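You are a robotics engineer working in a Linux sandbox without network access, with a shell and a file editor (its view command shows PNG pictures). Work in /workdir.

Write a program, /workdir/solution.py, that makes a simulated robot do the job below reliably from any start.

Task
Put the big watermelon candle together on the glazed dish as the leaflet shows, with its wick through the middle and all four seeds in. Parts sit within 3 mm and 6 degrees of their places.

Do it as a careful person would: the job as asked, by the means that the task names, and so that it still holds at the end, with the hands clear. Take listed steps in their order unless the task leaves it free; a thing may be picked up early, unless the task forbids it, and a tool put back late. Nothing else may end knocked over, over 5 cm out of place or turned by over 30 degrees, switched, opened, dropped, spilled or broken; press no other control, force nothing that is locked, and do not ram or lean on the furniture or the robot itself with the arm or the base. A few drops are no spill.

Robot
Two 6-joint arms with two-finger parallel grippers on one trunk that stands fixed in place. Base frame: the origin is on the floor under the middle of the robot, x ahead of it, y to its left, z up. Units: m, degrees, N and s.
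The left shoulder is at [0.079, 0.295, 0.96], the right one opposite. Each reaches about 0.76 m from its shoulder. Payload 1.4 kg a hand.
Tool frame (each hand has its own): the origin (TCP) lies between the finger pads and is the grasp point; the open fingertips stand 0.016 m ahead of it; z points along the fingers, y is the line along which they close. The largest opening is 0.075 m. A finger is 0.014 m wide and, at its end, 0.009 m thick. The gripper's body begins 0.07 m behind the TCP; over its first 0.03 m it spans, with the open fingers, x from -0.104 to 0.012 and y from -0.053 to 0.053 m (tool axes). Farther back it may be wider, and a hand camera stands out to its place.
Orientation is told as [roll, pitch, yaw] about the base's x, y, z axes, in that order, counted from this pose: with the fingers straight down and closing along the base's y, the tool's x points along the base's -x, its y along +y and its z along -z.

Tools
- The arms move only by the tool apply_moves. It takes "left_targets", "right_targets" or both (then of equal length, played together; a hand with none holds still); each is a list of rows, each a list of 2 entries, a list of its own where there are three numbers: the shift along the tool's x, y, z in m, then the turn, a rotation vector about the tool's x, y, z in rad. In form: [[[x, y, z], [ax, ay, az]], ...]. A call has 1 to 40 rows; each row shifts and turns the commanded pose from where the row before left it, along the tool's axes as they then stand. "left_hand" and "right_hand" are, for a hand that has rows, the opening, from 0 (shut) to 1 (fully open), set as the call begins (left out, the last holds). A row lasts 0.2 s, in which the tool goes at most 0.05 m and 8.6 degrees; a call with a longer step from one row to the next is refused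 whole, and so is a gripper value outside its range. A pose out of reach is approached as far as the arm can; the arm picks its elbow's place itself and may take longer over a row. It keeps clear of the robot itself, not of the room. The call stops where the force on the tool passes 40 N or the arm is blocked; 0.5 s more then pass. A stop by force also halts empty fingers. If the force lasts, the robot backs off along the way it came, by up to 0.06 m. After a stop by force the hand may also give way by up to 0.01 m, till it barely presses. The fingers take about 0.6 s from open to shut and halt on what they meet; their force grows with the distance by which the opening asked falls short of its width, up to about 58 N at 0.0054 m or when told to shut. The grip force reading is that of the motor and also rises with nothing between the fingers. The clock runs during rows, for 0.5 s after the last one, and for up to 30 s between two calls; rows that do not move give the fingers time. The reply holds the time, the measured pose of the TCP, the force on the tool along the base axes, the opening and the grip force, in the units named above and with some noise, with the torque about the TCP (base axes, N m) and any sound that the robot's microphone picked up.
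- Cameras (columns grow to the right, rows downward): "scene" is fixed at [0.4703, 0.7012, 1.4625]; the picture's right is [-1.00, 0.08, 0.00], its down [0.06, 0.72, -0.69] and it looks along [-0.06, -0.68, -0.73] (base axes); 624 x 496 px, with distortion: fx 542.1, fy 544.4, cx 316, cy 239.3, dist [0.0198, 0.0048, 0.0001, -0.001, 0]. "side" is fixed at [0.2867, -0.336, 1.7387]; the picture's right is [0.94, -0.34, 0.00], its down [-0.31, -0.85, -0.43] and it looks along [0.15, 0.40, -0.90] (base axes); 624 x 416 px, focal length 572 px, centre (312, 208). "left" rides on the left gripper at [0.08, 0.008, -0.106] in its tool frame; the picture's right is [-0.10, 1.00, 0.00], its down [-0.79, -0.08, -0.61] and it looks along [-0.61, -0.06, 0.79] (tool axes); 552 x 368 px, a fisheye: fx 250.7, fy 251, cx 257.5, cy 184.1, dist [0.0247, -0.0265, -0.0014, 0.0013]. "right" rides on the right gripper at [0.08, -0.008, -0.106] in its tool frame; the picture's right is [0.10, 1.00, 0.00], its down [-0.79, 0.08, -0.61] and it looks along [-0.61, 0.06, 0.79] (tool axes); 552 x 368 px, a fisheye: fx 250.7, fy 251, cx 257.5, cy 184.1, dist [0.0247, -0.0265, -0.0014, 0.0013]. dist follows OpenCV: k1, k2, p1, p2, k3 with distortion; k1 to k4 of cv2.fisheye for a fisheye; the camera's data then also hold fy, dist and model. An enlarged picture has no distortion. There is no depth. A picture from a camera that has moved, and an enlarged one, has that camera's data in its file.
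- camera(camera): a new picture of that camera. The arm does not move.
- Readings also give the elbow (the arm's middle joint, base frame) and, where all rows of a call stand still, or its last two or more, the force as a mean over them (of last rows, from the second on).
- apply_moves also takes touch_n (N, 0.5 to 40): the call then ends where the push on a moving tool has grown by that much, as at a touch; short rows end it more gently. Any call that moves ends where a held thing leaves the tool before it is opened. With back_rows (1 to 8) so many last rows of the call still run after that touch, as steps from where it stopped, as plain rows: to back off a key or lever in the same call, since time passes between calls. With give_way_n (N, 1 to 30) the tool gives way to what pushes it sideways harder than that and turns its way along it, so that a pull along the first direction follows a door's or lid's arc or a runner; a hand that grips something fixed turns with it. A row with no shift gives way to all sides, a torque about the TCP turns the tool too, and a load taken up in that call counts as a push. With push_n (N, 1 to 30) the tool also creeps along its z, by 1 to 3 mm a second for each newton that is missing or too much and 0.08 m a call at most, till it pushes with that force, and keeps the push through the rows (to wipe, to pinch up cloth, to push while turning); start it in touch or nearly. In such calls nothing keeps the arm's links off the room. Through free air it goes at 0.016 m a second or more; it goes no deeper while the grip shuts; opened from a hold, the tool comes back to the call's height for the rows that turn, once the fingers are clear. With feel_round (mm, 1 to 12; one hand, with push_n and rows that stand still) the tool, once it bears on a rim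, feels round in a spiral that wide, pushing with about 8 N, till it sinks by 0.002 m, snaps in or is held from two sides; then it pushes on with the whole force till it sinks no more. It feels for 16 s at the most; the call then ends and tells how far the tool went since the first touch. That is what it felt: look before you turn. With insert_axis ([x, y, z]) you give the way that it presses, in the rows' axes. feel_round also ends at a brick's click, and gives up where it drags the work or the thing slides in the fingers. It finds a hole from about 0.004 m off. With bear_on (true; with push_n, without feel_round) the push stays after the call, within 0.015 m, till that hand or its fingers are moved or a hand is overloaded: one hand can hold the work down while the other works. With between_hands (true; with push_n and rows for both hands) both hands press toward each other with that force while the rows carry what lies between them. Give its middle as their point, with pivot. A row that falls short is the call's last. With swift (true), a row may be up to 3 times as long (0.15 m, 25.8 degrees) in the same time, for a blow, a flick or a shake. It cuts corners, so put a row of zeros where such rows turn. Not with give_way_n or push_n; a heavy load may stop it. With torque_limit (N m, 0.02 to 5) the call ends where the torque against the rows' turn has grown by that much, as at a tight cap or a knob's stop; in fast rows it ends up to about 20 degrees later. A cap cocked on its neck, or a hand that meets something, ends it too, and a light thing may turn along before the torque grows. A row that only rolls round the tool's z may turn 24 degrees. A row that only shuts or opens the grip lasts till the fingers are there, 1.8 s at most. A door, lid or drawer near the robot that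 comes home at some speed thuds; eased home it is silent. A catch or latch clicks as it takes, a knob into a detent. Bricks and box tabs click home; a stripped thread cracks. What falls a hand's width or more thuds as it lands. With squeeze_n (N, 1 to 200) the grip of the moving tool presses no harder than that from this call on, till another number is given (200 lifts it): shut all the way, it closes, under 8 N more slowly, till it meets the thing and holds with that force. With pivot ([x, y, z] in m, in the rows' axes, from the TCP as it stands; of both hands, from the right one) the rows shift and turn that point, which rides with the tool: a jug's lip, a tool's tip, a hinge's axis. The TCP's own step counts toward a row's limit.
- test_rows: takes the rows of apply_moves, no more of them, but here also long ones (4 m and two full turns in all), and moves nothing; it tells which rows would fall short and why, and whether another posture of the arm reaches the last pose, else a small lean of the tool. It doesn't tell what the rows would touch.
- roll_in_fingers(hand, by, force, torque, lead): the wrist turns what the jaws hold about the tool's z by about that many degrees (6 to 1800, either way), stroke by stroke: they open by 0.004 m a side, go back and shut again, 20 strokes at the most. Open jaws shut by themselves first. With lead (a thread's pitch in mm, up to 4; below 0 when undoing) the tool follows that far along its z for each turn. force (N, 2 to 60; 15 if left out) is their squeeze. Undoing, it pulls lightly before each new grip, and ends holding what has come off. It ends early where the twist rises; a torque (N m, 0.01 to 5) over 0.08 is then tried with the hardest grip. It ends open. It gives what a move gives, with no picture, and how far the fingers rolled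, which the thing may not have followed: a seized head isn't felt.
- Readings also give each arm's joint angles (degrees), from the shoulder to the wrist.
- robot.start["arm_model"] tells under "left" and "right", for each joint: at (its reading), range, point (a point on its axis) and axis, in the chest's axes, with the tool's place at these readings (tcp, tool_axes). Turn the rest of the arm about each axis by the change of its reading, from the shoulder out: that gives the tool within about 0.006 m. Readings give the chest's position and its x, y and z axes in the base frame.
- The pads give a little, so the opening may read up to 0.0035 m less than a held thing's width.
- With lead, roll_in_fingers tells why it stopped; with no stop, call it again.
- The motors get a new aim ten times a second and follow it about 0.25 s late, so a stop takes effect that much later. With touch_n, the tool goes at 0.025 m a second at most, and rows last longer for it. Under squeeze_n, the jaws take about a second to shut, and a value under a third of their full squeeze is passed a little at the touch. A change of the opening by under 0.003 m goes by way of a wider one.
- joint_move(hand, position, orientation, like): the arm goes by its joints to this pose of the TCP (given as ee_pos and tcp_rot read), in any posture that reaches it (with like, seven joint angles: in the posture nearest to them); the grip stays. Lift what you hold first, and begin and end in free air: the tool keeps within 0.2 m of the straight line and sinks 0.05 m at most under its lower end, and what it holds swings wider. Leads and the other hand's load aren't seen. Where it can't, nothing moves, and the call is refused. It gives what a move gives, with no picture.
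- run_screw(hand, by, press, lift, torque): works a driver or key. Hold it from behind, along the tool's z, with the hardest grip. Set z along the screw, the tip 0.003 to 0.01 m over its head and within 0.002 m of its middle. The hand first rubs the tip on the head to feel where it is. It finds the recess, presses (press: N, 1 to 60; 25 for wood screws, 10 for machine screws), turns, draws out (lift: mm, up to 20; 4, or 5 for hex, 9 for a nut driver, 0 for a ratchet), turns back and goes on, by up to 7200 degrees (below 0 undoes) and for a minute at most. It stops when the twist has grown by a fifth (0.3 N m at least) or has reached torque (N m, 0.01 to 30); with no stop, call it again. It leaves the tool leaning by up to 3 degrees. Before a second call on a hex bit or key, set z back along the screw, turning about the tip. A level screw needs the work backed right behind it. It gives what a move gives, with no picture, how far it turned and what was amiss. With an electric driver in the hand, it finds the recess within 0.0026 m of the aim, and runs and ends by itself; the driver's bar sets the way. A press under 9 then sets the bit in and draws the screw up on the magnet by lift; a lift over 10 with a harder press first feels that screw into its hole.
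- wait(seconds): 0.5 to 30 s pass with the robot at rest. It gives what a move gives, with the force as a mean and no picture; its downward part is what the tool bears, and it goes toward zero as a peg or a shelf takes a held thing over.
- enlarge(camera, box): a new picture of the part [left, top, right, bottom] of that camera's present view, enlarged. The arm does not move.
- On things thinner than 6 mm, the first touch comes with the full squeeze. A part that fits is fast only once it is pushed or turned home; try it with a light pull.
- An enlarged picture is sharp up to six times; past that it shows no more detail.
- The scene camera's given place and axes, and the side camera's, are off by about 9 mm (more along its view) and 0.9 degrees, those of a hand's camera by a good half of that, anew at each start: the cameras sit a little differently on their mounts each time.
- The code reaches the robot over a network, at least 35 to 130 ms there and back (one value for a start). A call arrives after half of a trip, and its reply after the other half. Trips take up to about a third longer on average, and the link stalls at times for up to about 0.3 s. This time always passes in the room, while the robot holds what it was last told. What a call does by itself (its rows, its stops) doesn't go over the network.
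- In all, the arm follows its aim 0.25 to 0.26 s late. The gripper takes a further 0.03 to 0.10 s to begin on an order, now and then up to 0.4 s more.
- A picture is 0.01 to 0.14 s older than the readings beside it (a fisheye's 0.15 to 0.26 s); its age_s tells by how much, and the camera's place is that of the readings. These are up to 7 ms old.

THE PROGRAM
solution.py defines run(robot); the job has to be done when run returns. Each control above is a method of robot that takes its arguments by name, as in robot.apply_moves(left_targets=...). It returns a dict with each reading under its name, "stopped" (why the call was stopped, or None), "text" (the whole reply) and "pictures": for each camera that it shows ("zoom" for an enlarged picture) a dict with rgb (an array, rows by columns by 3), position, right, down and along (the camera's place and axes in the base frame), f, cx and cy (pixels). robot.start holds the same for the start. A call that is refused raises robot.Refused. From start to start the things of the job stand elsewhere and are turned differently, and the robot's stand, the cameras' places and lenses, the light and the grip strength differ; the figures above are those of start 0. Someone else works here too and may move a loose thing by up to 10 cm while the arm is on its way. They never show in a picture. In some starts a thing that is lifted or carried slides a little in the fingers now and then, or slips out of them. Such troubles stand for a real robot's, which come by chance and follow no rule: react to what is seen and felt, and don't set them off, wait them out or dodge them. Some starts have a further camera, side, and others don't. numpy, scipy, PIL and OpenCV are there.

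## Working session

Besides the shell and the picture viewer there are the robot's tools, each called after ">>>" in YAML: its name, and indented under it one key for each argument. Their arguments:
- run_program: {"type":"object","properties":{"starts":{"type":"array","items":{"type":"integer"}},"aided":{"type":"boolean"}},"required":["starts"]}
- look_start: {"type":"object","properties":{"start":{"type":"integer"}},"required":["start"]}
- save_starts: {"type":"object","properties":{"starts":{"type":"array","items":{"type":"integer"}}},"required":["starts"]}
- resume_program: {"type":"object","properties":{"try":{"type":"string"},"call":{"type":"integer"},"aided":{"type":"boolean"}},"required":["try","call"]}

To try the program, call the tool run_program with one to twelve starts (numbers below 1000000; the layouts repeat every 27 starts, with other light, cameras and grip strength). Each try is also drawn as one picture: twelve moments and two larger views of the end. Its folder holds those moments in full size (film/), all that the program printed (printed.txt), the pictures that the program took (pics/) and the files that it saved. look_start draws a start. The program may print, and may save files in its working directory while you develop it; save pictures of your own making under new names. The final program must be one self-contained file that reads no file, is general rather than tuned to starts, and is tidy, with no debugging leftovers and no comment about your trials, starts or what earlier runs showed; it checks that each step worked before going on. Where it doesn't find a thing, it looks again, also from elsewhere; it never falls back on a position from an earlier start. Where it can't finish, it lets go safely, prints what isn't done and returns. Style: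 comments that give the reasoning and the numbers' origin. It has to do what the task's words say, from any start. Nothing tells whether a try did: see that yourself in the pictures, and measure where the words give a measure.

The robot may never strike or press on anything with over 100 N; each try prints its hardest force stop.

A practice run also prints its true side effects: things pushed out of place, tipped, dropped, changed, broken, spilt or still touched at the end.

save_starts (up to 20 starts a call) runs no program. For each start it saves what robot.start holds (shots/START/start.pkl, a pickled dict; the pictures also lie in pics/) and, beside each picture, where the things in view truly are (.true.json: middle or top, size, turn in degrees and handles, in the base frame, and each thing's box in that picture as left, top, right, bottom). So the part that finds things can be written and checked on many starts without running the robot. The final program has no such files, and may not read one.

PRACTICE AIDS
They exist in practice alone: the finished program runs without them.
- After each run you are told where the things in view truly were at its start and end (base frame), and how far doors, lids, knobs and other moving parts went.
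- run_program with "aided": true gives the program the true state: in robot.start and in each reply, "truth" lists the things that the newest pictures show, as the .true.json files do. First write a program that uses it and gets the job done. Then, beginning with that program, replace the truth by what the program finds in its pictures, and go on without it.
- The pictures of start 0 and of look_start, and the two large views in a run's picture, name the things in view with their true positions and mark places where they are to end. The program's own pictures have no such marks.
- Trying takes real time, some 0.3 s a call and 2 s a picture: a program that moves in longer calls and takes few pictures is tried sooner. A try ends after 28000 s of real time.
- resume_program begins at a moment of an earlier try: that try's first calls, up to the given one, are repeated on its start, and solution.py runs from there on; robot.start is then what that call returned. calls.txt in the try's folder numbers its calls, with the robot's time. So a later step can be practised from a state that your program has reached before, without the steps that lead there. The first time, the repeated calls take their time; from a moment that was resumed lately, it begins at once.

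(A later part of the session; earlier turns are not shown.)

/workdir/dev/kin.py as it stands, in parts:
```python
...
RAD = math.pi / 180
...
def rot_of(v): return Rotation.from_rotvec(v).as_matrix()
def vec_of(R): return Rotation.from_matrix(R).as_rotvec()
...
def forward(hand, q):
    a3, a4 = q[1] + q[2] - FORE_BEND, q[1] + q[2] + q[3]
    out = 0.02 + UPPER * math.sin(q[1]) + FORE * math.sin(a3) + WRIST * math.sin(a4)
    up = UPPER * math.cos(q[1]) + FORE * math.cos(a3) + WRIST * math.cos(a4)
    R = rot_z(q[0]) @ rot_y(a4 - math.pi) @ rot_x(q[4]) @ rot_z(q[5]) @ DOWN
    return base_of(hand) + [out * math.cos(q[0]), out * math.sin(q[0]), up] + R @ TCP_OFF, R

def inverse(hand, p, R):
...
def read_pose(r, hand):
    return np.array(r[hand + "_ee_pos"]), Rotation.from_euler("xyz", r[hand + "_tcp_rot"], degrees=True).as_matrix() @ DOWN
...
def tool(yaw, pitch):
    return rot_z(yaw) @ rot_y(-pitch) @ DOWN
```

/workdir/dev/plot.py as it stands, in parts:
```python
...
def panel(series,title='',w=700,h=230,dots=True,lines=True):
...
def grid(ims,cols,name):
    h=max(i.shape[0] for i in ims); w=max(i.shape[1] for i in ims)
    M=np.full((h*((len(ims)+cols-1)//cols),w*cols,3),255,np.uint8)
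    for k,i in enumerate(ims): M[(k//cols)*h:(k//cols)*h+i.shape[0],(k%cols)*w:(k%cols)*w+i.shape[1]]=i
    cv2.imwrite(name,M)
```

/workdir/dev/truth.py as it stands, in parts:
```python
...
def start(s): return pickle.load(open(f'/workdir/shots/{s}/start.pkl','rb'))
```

View /tmp/p.png

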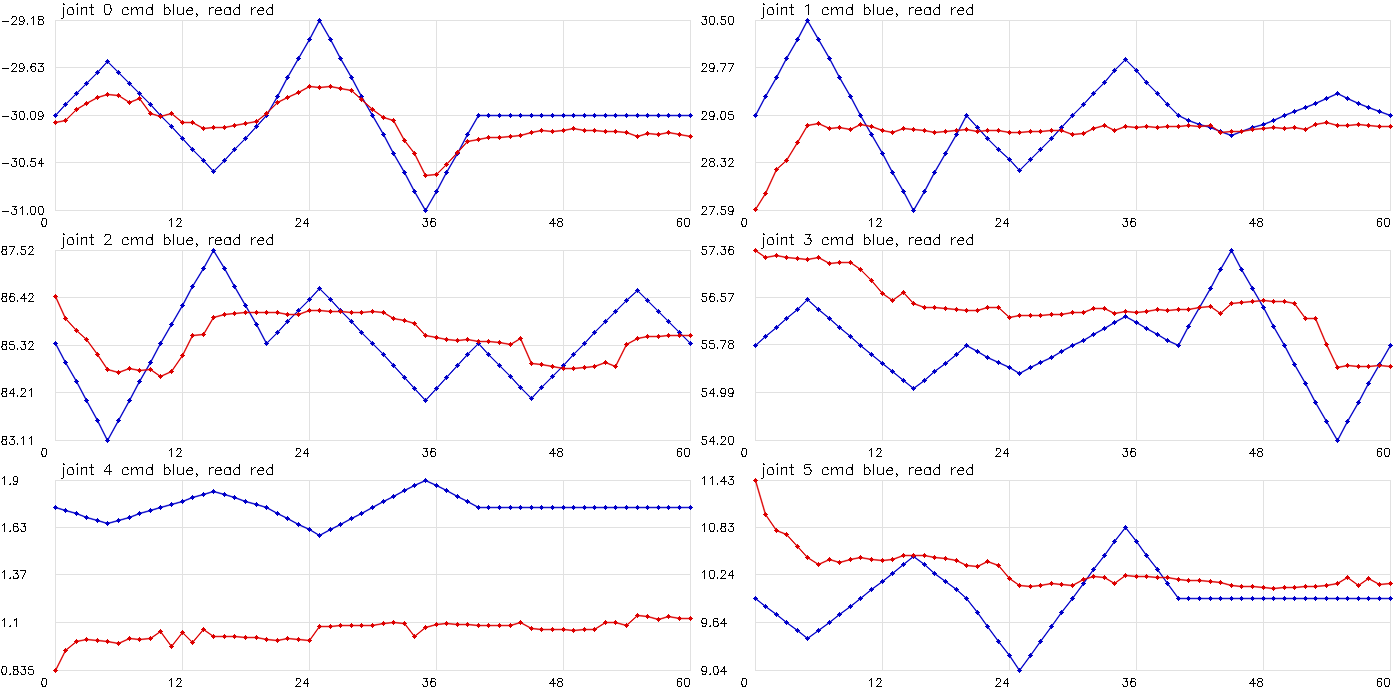

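```bash
cd /workdir/dev && cat > exp2.py <<'EOF'
import pickle, time
LOG=[]
class A:
    def __init__(s, robot, hand):
        s.robot, s.hand = robot, hand
        s.p, s.R = read_pose(robot.start, hand)
    def rows(s, poses):
        rows=[]
        for p,R in poses:
            rows.append([list(map(float,s.R.T@(p-s.p))), list(map(float,vec_of(s.R.T@R)))]); s.p,s.R=p,R
        return rows
    def line(s,p,R,n):
        v=vec_of(s.R.T@R)
        return [(s.p+(np.array(p)-s.p)*k/n, s.R@rot_of(v*k/n)) for k in range(1,n+1)]
def log(kind, r, **kw):
    e={k:v for k,v in r.items() if k!="pictures"}
    e["pictures"]={c:{k:v for k,v in p.items() if k!="rgb"} for c,p in r.get("pictures",{}).items()}
    e.update(kw); e["kind"]=kind; LOG.append(e)
def run(robot):
    try:
        H=("left","right")
        a={h:A(robot,h) for h in H}
        T={"left":([0.46,0.25,0.90],tool(-20*RAD,15*RAD)),"right":([0.38,-0.25,0.90],tool(20*RAD,5*RAD))}
        r=robot.apply_moves(**{h+"_targets":a[h].rows(a[h].line(*T[h],12)) for h in H})
        q0={h:inverse(h,np.array(T[h][0]),T[h][1]) for h in H}
        sg=np.array([1,1,-1,1,1,1.])
        def go(kind,seq):
            r=robot.apply_moves(**{h+"_targets":a[h].rows([forward(h,q[h]) for q in seq]) for h in H})
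            log(kind,r,seq=seq); return r
        x=0
        for d in [1]*10+[-1]*20+[1]*20:
            x+=d*0.3
            r=go("ramp",[{h:q0[h]+sg*x*RAD for h in H}])
        rng=np.random.default_rng(1)
        db=np.array([0.45,1.4,1.4,1.1,0.9,1.0])
        for hold in (1,2,4):
          for k in range(30):
            q={h:inverse(h,*read_pose(r,h)) for h in H}
            s={h:np.where(rng.random(6)<0.5+0.2*np.clip((q0[h]-q[h])/RAD,-2,2),1,-1) for h in H}
            push={h:q[h]+s[h]*(db*0.8+rng.random(6)*1.4)*RAD for h in H}
            r=go("pulse%d"%hold,[push]*hold+[q])
    finally:
        pickle.dump(LOG,open("log.pkl","wb"))
EOF
cat kin.py exp2.py > ../solution.py
```

```text
(no output)
```

>>> run_program:
  starts: [0,1,2]

```text
start 0: the program ran to its end; ended at 155 s after 141 calls; force stops 0; side effects: none; picture: runs/005_start0/film.png
truly, at the start (base frame, m): wax rind shell middle [0.479, 0.235, 0.761], turned 13.0 degrees; wax pith shell middle [0.459, 0.373, 0.763], turned 87.0 degrees; short wick middle [0.399, 0.259, 0.773], turned -52.0 degrees; wax melon heart middle [0.67, -0.149, 0.766], turned 8.0 degrees; wax seed middle [0.611, -0.022, 0.747], turned 136.0 degrees; wax seed middle [0.544, -0.143, 0.747], turned 47.0 degrees; wax seed middle [0.529, -0.176, 0.747], turned -54.0 degrees; wax seed middle [0.553, -0.221, 0.747], turned -162.0 degrees; glazed candle dish middle [0.485, 0.08, 0.749], turned -90.0 degrees; melon board middle [0.535, 0.08, 0.737], turned -90.0 degrees
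truly, at the end (base frame, m): wax rind shell middle [0.479, 0.235, 0.761], turned 13.0 degrees; wax pith shell middle [0.459, 0.373, 0.763], turned 87.0 degrees; short wick middle [0.399, 0.259, 0.773], turned -52.0 degrees; wax melon heart middle [0.67, -0.149, 0.766], turned 8.0 degrees; wax seed middle [0.611, -0.022, 0.747], turned 136.0 degrees; wax seed middle [0.544, -0.143, 0.747], turned 47.0 degrees; wax seed middle [0.529, -0.176, 0.747], turned -54.0 degrees; wax seed middle [0.553, -0.221, 0.747], turned -162.0 degrees; glazed candle dish middle [0.485, 0.08, 0.749], turned -90.0 degrees; melon board middle [0.535, 0.08, 0.737], turned -90.0 degrees; melon leaflet middle [0.825, 0.043, 0.863], turned -91.0 degrees

start 1: the program ran to its end; ended at 158 s after 141 calls; force stops 0; side effects: none; picture: runs/005_start1/film.png
truly, at the start (base frame, m): wax rind shell middle [0.512, 0.333, 0.761], turned 52.0 degrees; wax pith shell middle [0.389, 0.228, 0.763], turned 1.0 degrees; short wick middle [0.447, -0.022, 0.773], turned 68.0 degrees; wax melon heart middle [0.533, 0.001, 0.766], turned 59.0 degrees; wax seed middle [0.47, -0.087, 0.747], turned -99.0 degrees; wax seed middle [0.512, -0.116, 0.747], turned 144.0 degrees; wax seed middle [0.346, -0.166, 0.747], turned 10.0 degrees; wax seed middle [0.307, -0.213, 0.747], turned -77.0 degrees; glazed candle dish middle [0.385, 0.08, 0.749], turned -90.0 degrees; melon board middle [0.435, 0.08, 0.737], turned -90.0 degrees
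truly, at the end (base frame, m): wax rind shell middle [0.512, 0.333, 0.761], turned 52.0 degrees; wax pith shell middle [0.389, 0.228, 0.763], turned 1.0 degrees; short wick middle [0.447, -0.022, 0.773], turned 68.0 degrees; wax melon heart middle [0.533, 0.001, 0.766], turned 59.0 degrees; wax seed middle [0.47, -0.087, 0.747], turned -99.0 degrees; wax seed middle [0.512, -0.116, 0.747], turned 144.0 degrees; wax seed middle [0.346, -0.166, 0.747], turned 10.0 degrees; wax seed middle [0.307, -0.213, 0.747], turned -77.0 degrees; glazed candle dish middle [0.385, 0.08, 0.749], turned -90.0 degrees; melon board middle [0.435, 0.08, 0.737], turned -90.0 degrees; melon leaflet middle [0.707, 0.096, 0.863], turned -91.0 degrees

start 2: the program ran to its end; ended at 170 s after 141 calls; force stops 0; side effects: none; picture: runs/005_start2/film.png
truly, at the start (base frame, m): wax rind shell middle [0.603, 0.164, 0.761], turned 162.0 degrees; wax pith shell middle [0.443, 0.241, 0.763], turned -171.0 degrees; short wick middle [0.512, 0.04, 0.773], turned -111.0 degrees; wax melon heart middle [0.631, -0.139, 0.766], turned 7.0 degrees; wax seed middle [0.512, 0.107, 0.747], turned -100.0 degrees; wax seed middle [0.545, -0.268, 0.747], turned -75.0 degrees; wax seed middle [0.552, -0.3, 0.747], turned -41.0 degrees; wax seed middle [0.646, -0.332, 0.747], turned -105.0 degrees; glazed candle dish middle [0.485, -0.07, 0.749], turned -90.0 degrees; melon board middle [0.535, -0.07, 0.737], turned -90.0 degrees
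truly, at the end (base frame, m): wax rind shell middle [0.603, 0.164, 0.761], turned 162.0 degrees; wax pith shell middle [0.443, 0.241, 0.763], turned -171.0 degrees; short wick middle [0.512, 0.04, 0.773], turned -111.0 degrees; wax melon heart middle [0.631, -0.139, 0.766], turned 7.0 degrees; wax seed middle [0.512, 0.107, 0.747], turned -100.0 degrees; wax seed middle [0.545, -0.268, 0.747], turned -75.0 degrees; wax seed middle [0.552, -0.3, 0.747], turned -41.0 degrees; wax seed middle [0.646, -0.332, 0.747], turned -105.0 degrees; glazed candle dish middle [0.485, -0.07, 0.749], turned -90.0 degrees; melon board middle [0.535, -0.07, 0.737], turned -90.0 degrees; melon leaflet middle [0.807, -0.128, 0.863], turned -89.0 degrees
```

```bash
cd /workdir/dev; ls ../runs; python3 -c "
from kin import *; from plot import *; import pickle,glob
Ls=[pickle.load(open(f,'rb')) for f in sorted(glob.glob('../runs/*/log.pkl'))[-3:]]
ims=[]
for j in range(6):
    ser=[]
    for L in Ls:
      for h in ('left','right'):
        E=[e for e in L if e['kind']=='ramp']
        qc=np.array([e['seq'][-1][h] for e in E])/RAD; qr=np.array([inverse(h,*read_pose(e,h)) for e in E])/RAD
        ser.append((np.arange(len(E)),(qc-qr)[:,j]))
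    ims.append(panel(ser,f'j{j} cmd-read ramp',w=480))
    for kind in ('pulse1','pulse2','pulse4'):
        ser=[]
        for L in Ls:
          for h in ('left','right'):
            E=[e for e in L if e['kind']==kind]
            ser.append(([ (e['seq'][0][h]-e['seq'][-1][h])[j]/RAD for e in E],[(inverse(h,*read_pose(e,h))-e['seq'][-1][h])[j]/RAD for e in E]))
        ims.append(panel(ser,f'j{j} {kind}',w=480,lines=False))
grid(ims,4,'/tmp/p.png')
"
```

```text
003_start0
004_start0
005_start0
005_start1
005_start2
```

View /tmp/p.png

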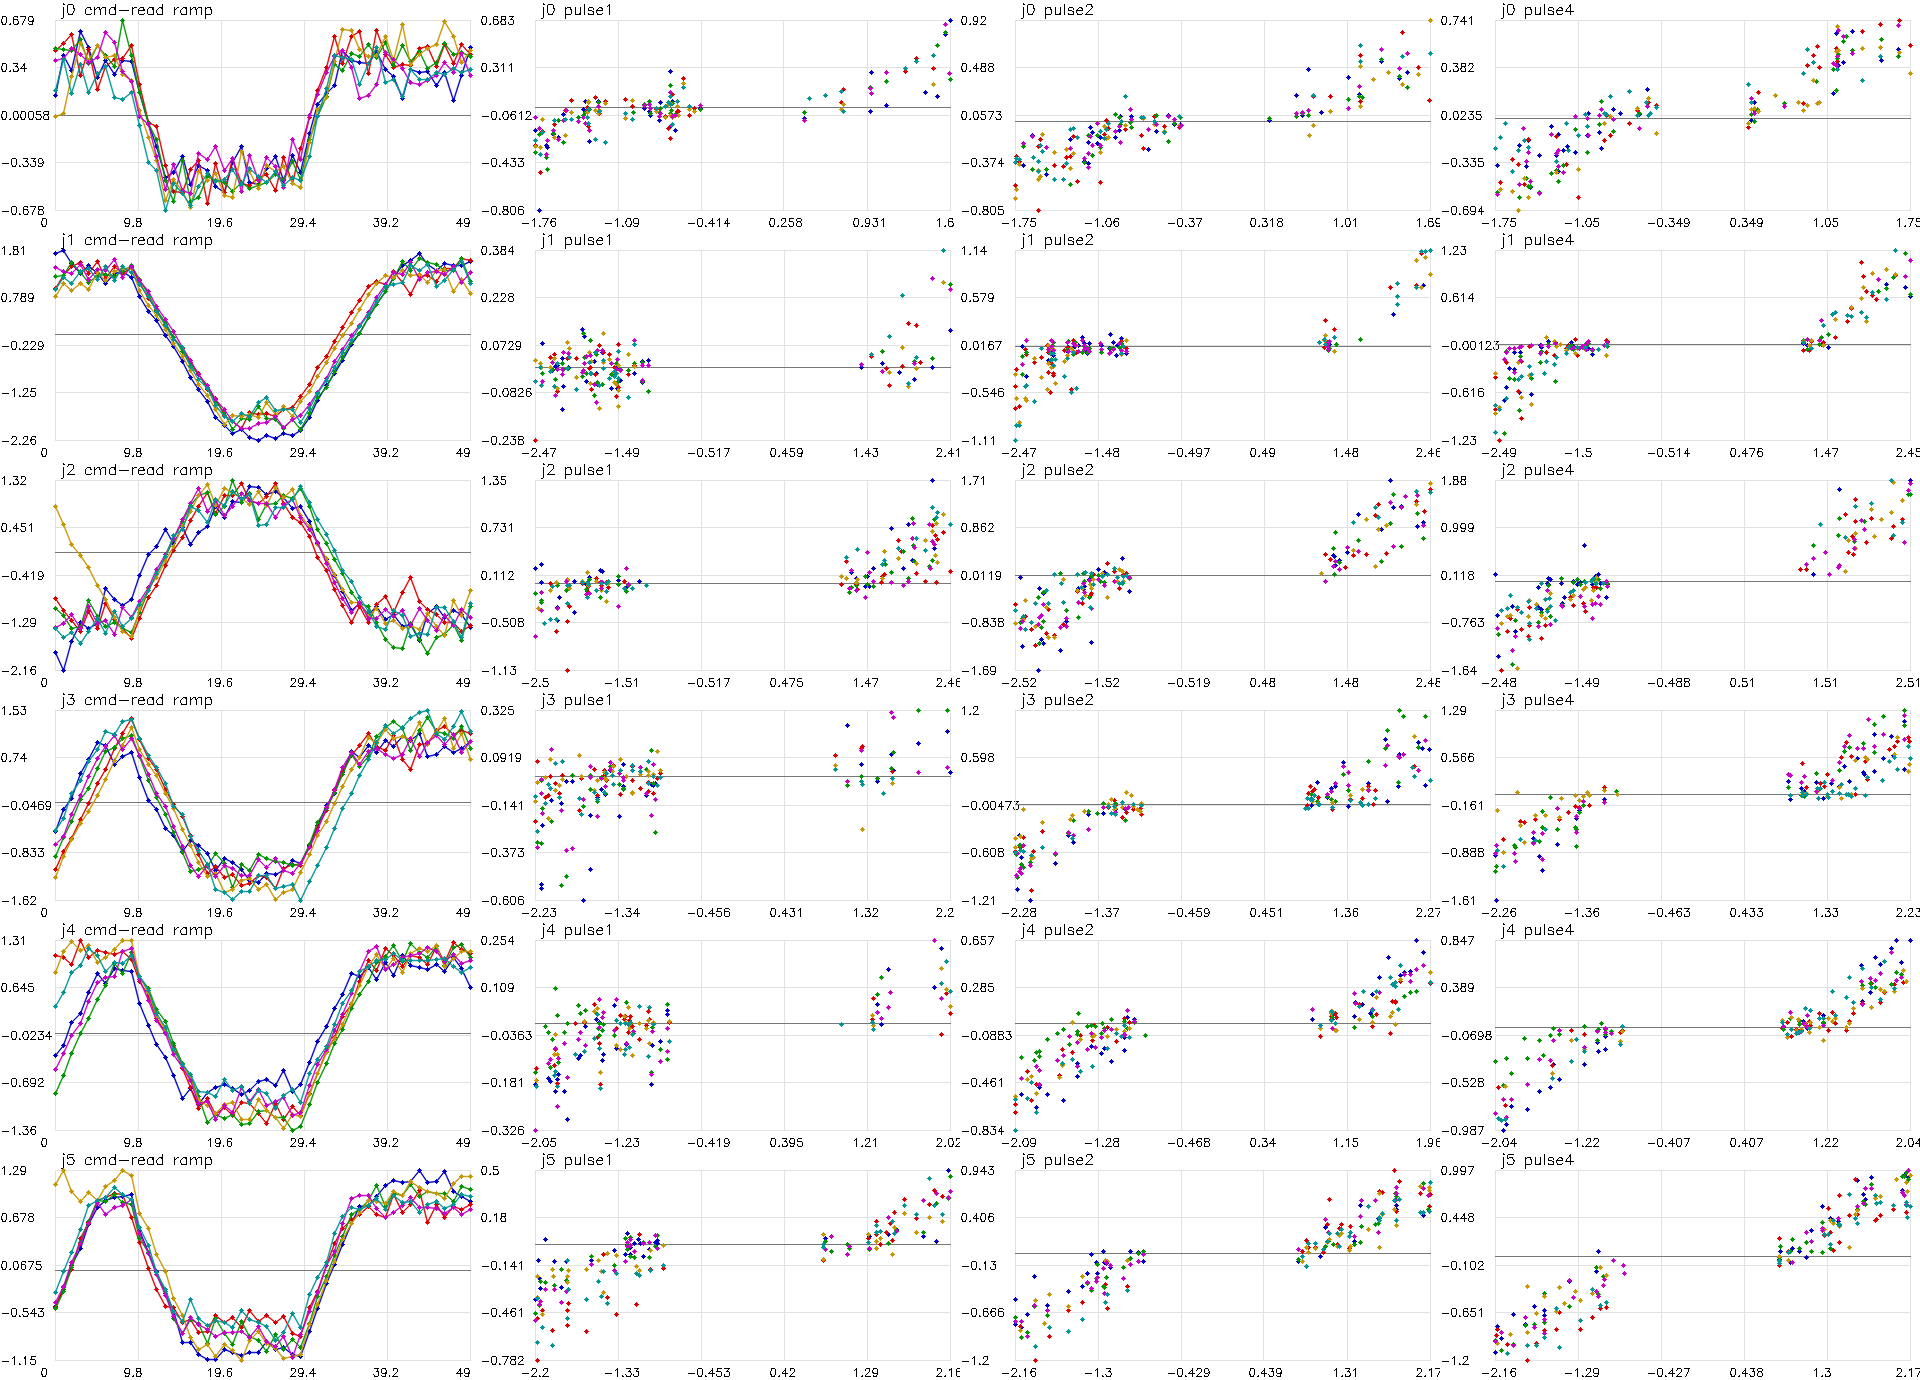

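```bash
cd /workdir/dev && cat > cam.py <<'EOF'
class View:
    """A picture with its camera: maps points to pixels and pixels to rays."""
    def __init__(s, pic):
        s.rgb = pic.get("rgb")
        s.p = np.array(pic["position"], float)
        R = np.column_stack([pic["right"], pic["down"], pic["along"]])
        u, _, vt = np.linalg.svd(R); s.R = u @ vt
        s.f = np.array([pic["f"], pic.get("fy", pic["f"])]); s.c = np.array([pic["cx"], pic["cy"]])
        s.dist = np.array(pic["dist"], float) if "dist" in pic else None
        s.fish = pic.get("model") == "fisheye"
    def pix_cam(s, X):
        X = np.asarray(X, float)
        if s.fish:
            r = np.hypot(X[..., 0], X[..., 1]) + 1e-12
            t = np.arctan2(r, X[..., 2]); k = s.dist; t2 = t * t
            xy = X[..., :2] * (t * (1 + t2 * (k[0] + t2 * (k[1] + t2 * (k[2] + t2 * k[3])))) / r)[..., None]
        else:
            xy = X[..., :2] / np.maximum(X[..., 2:], 1e-6)
            if s.dist is not None:
                k1, k2, p1, p2, k3 = s.dist; x, y = xy[..., 0], xy[..., 1]; r2 = x * x + y * y
                g = 1 + r2 * (k1 + r2 * (k2 + r2 * k3))
                xy = np.stack([x * g + 2 * p1 * x * y + p2 * (r2 + 2 * x * x), y * g + p1 * (r2 + 2 * y * y) + 2 * p2 * x * y], -1)
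        return xy * s.f + s.c
    def pix(s, P): return s.pix_cam((np.asarray(P, float) - s.p) @ s.R)
    def ray(s, uv):
        uv = np.asarray(uv, float); xy = (uv - s.c) / s.f
        if s.fish:
            td = np.hypot(xy[..., 0], xy[..., 1]) + 1e-12; t = td.copy(); k = s.dist
            for _ in range(8):
                t2 = t * t; t = td / (1 + t2 * (k[0] + t2 * (k[1] + t2 * (k[2] + t2 * k[3]))))
            d = np.concatenate([xy * (np.sin(t) / td)[..., None], np.cos(t)[..., None]], -1)
        else:
            d = np.concatenate([xy, np.ones(xy.shape[:-1] + (1,))], -1)
            for _ in range(4): d[..., :2] -= (s.pix_cam(d) - uv) / s.f
            d /= np.linalg.norm(d, axis=-1, keepdims=True)
        return d @ s.R.T
    def on_level(s, uv, z):
        d = s.ray(uv); return s.p + d * ((z - s.p[2]) / d[..., 2])[..., None]
EOF
cat > base.py <<'EOF'
import pickle, time
LOG=[]
def log(kind, r, **kw):
    e={k:v for k,v in r.items() if k not in("pictures","text")}
    e["pictures"]={c:dict(p) for c,p in r.get("pictures",{}).items()}
    e.update(kw); e["kind"]=kind; LOG.append(e)
DBP=np.array([0.43,1.35,1.0,1.1,1.0,0.9])*RAD; DBN=np.array([0.43,1.8,1.25,1.1,1.0,0.9])*RAD
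class A:
    def __init__(s, robot, hand):
        s.robot, s.hand = robot, hand
        s.p, s.R = read_pose(robot.start, hand); s.r=robot.start; s.pic=robot.start["pictures"][hand]
        p,R=s.p,s.R; v=View(s.pic); s.cp=R.T@(v.p-p); s.cR=R.T@v.R
    def q(s): return inverse(s.hand,*read_pose(s.r,s.hand))
    def play(s, qs, **kw):
        rows=[]
        for q in qs:
            p,R=forward(s.hand,q)
            rows.append([list(map(float,s.R.T@(p-s.p))), list(map(float,vec_of(s.R.T@R)))]); s.p,s.R=p,R
        s.r=s.robot.apply_moves(**{s.hand+"_targets":rows}, **kw)
        log("play",s.r,hand=s.hand,qs=qs)
        if s.r["stopped"]: print("STOP",s.r["stopped"])
    def go(s,p,R,step=0.02,**kw):
        p0,R0=read_pose(s.r,s.hand); p=np.array(p,float); v=vec_of(R0.T@R)
        n=max(1,int(np.ceil(max(np.linalg.norm(p-p0)/step,np.linalg.norm(v)/0.08))))
        qs=[]; last=s.q()
        for k in range(1,n+1):
            q=inverse(s.hand,p0+(p-p0)*k/n,R0@rot_of(v*k/n))
            w=np.clip((q-last)/(0.15*RAD),-1,1); qs.append(q+np.where(w>0,DBP,DBN)*w); last=q
        s.play(qs+[qs[-1]]*2+[last],**kw)
    def view(s):
        p,R=read_pose(s.r,s.hand); v=View(s.pic); v.p=p+R@s.cp; v.R=R@s.cR; return v
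    def zoom(s,P,rad,tag="",v=None,cam=None):
        v=v or s.view(); uv=v.pix(P); w=rad/np.linalg.norm(np.array(P)-v.p)*v.f[0]
        box=[int(uv[0]-w),int(uv[1]-w),int(uv[0]+w),int(uv[1]+w)]
        H,W=v.rgb.shape[:2]; box=[max(0,box[0]),max(0,box[1]),min(W,box[2]),min(H,box[3])]
        try: r=s.robot.enlarge(camera=cam or s.hand,box=box)
        except s.robot.Refused as e: print("refused",tag,box,e); return
        log("zoom",r,tag=tag,box=box,pose=read_pose(s.r,s.hand),hand=s.hand)
    def shot(s,tag=""):
        r=s.robot.camera(camera=s.hand); log("cam",r,tag=tag,pose=read_pose(s.r,s.hand),hand=s.hand)
def things(robot):
    T={}
    for t in robot.start["truth"]: T.setdefault(t["name"].split()[-1] if "shell" not in t["name"] else t["name"].split()[1],[]).append(t)
    return T
def run(robot):
    try: main(robot)
    finally: pickle.dump(LOG,open("log.pkl","wb"))
EOF
cat > exp3.py <<'EOF'
def main(robot):
    T=things(robot); a=A(robot,"left"); b=A(robot,"right")
    if T["heart"][0]["tilt"]==0:
        v=View(robot.start["pictures"]["scene"])
        for n,rad in (("rind",.05),("pith",.045),("heart",.04),("wick",.04),("dish",.06),("dish",.085)):
            a.zoom(T[n][0]["centre"],rad,n,v,"scene")
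        for t in T["seed"][:2]: a.zoom(t["centre"],.025,"seed",v,"scene")
        D=np.array(T["dish"][0]["centre"])
        a.go(D+[0,0,0.2],tool(-30*RAD,10*RAD)); a.go(D+[0,0,0.08],tool(-30*RAD,10*RAD)); a.shot("dish"); a.zoom(D,.1,"dish"); a.zoom(a.view().p+a.view().R[:,2],2,"all")
        a.go(D+[0,0,0.03],tool(-30*RAD,10*RAD),left_hand=0.1); a.shot("dish"); a.zoom(D,.06,"dish"); a.zoom(read_pose(a.r,"left")[0],.025,"tips")
    else:
        H=np.array(T["heart"][0]["centre"])
        b.go(H+[0,0,0.15],tool(0,0)); b.go(H+[0,0,0.15],tool(-85*RAD,20*RAD)); b.go(H+[0,0.03,0.065],tool(-85*RAD,30*RAD)); b.shot("heart"); b.zoom(H,.04,"under")
        b.go(H+[0,0,0.15],tool(-85*RAD,20*RAD)); b.go(H+[0,0,0.15],tool(0,0)); b.go(H+[0,0,0.15],tool(85*RAD,20*RAD)); b.go(H+[0,-0.03,0.065],tool(85*RAD,30*RAD)); b.shot("heart"); b.zoom(H,.04,"top")
        b.go(H+[0,0,0.15],tool(85*RAD,20*RAD)); b.go(H+[0,0,0.15],tool(0,0))
        S=np.array(sorted(T["seed"],key=lambda t:np.hypot(t["centre"][0]-.43,t["centre"][1]+.14))[0]["centre"])
        b.go(S+[0,0,0.12],tool(20*RAD,5*RAD)); b.go(S+[-0.0,0,0.03],tool(20*RAD,5*RAD)); b.shot("seed"); b.zoom(S,.02,"seed")
        b.go(S+[0.0,0,0.03],tool(70*RAD,5*RAD));  b.zoom(S,.02,"seed")
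        b.go(S+[0.0,0,0.03],tool(-30*RAD,5*RAD));  b.zoom(S,.02,"seed")
EOF
cat kin.py cam.py base.py exp3.py > ../solution.py; cat > mont.py <<'EOF'
import sys,pickle,cv2,numpy as np
from plot import grid
run=sys.argv[1]; L=[e for e in pickle.load(open(f'/workdir/runs/{run}/log.pkl','rb')) if e['pictures']]
idx=eval(sys.argv[2]) if len(sys.argv)>2 else range(len(L)); cols=int(sys.argv[3]) if len(sys.argv)>3 else 3
ims=[]
for i in idx:
    if i>=len(L): break
    e=L[i]; p=list(e['pictures'].values())[0]; im=p['rgb'][...,::-1].copy()
    cv2.putText(im,f"{i} {e.get('tag')} f{p['f']:.0f}",(4,16),0,0.55,(0,255,255),1); ims.append(im)
grid(ims,cols,'/tmp/m.png'); print(len(L))
EOF
```

```text
(no output)
```

>>> run_program:
  starts: [7,14]
  aided: true

```text
start 7: the program ran to its end; ended at 10 s after 17 calls; force stops 0; side effects: none; picture: runs/006_start7/film.png
truly, at the start (base frame, m): wax rind shell middle [0.568, 0.218, 0.761], turned 83.0 degrees; wax pith shell middle [0.428, 0.216, 0.763], turned -113.0 degrees; short wick middle [0.473, 0.137, 0.773], turned -72.0 degrees; wax melon heart middle [0.626, -0.196, 0.766], turned 9.0 degrees; wax seed middle [0.624, 0.104, 0.747], turned 109.0 degrees; wax seed middle [0.56, -0.128, 0.747], turned -103.0 degrees; wax seed middle [0.486, -0.213, 0.747], turned 116.0 degrees; wax seed middle [0.428, -0.38, 0.738], turned 86.0 degrees; glazed candle dish middle [0.435, 0.03, 0.749], turned -90.0 degrees; melon board middle [0.485, 0.03, 0.737], turned -90.0 degrees
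truly, at the end (base frame, m): wax rind shell middle [0.568, 0.218, 0.761], turned 83.0 degrees; wax pith shell middle [0.428, 0.216, 0.763], turned -113.0 degrees; short wick middle [0.473, 0.137, 0.773], turned -72.0 degrees; wax melon heart middle [0.626, -0.196, 0.766], turned 9.0 degrees; wax seed middle [0.624, 0.104, 0.747], turned 109.0 degrees; wax seed middle [0.56, -0.128, 0.747], turned -103.0 degrees; wax seed middle [0.486, -0.213, 0.747], turned 116.0 degrees; wax seed middle [0.428, -0.38, 0.738], turned 86.0 degrees; glazed candle dish middle [0.435, 0.03, 0.749], turned -90.0 degrees; melon board middle [0.485, 0.03, 0.737], turned -90.0 degrees; melon leaflet middle [0.778, 0.007, 0.863], turned -88.0 degrees

start 14: the program ran to its end; ended at 47 s after 21 calls; force stops 0; side effects: none; picture: runs/006_start14/film.png
truly, at the start (base frame, m): wax rind shell middle [0.434, 0.28, 0.761], turned -23.0 degrees; wax pith shell middle [0.302, 0.221, 0.763], turned 1.0 degrees; short wick middle [0.53, 0.305, 0.773], turned -179.0 degrees; wax melon heart middle [0.374, -0.327, 0.755], turned -136.0 degrees; wax seed middle [0.382, 0.186, 0.747], turned 31.0 degrees; wax seed middle [0.429, -0.143, 0.747], turned 13.0 degrees; wax seed middle [0.523, -0.189, 0.747], turned 164.0 degrees; wax seed middle [0.494, -0.227, 0.747], turned -177.0 degrees; glazed candle dish middle [0.385, 0.08, 0.749], turned -90.0 degrees; melon board middle [0.435, 0.08, 0.737], turned -90.0 degrees; melon leaflet middle [0.71, 0.122, 0.863], turned -89.0 degrees
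truly, at the end (base frame, m): wax rind shell middle [0.434, 0.28, 0.761], turned -23.0 degrees; wax pith shell middle [0.302, 0.221, 0.763], turned 1.0 degrees; short wick middle [0.53, 0.305, 0.773], turned -179.0 degrees; wax melon heart middle [0.374, -0.327, 0.755], turned -136.0 degrees; wax seed middle [0.382, 0.186, 0.747], turned 31.0 degrees; wax seed middle [0.497, -0.142, 0.747], turned 2.0 degrees; wax seed middle [0.523, -0.189, 0.747], turned 164.0 degrees; wax seed middle [0.494, -0.227, 0.747], turned -177.0 degrees; melon board middle [0.435, 0.08, 0.737], turned -90.0 degrees; glazed candle dish middle [0.385, 0.08, 0.749], turned -90.0 degrees; melon leaflet middle [0.71, 0.122, 0.863], turned -89.0 degrees
```

```bash
cd /workdir/dev && python3 mont.py 006_start7 "range(13)" 3 && cp /tmp/m.png /tmp/m1.png && python3 mont.py 006_start14
```

```text
14
8
```

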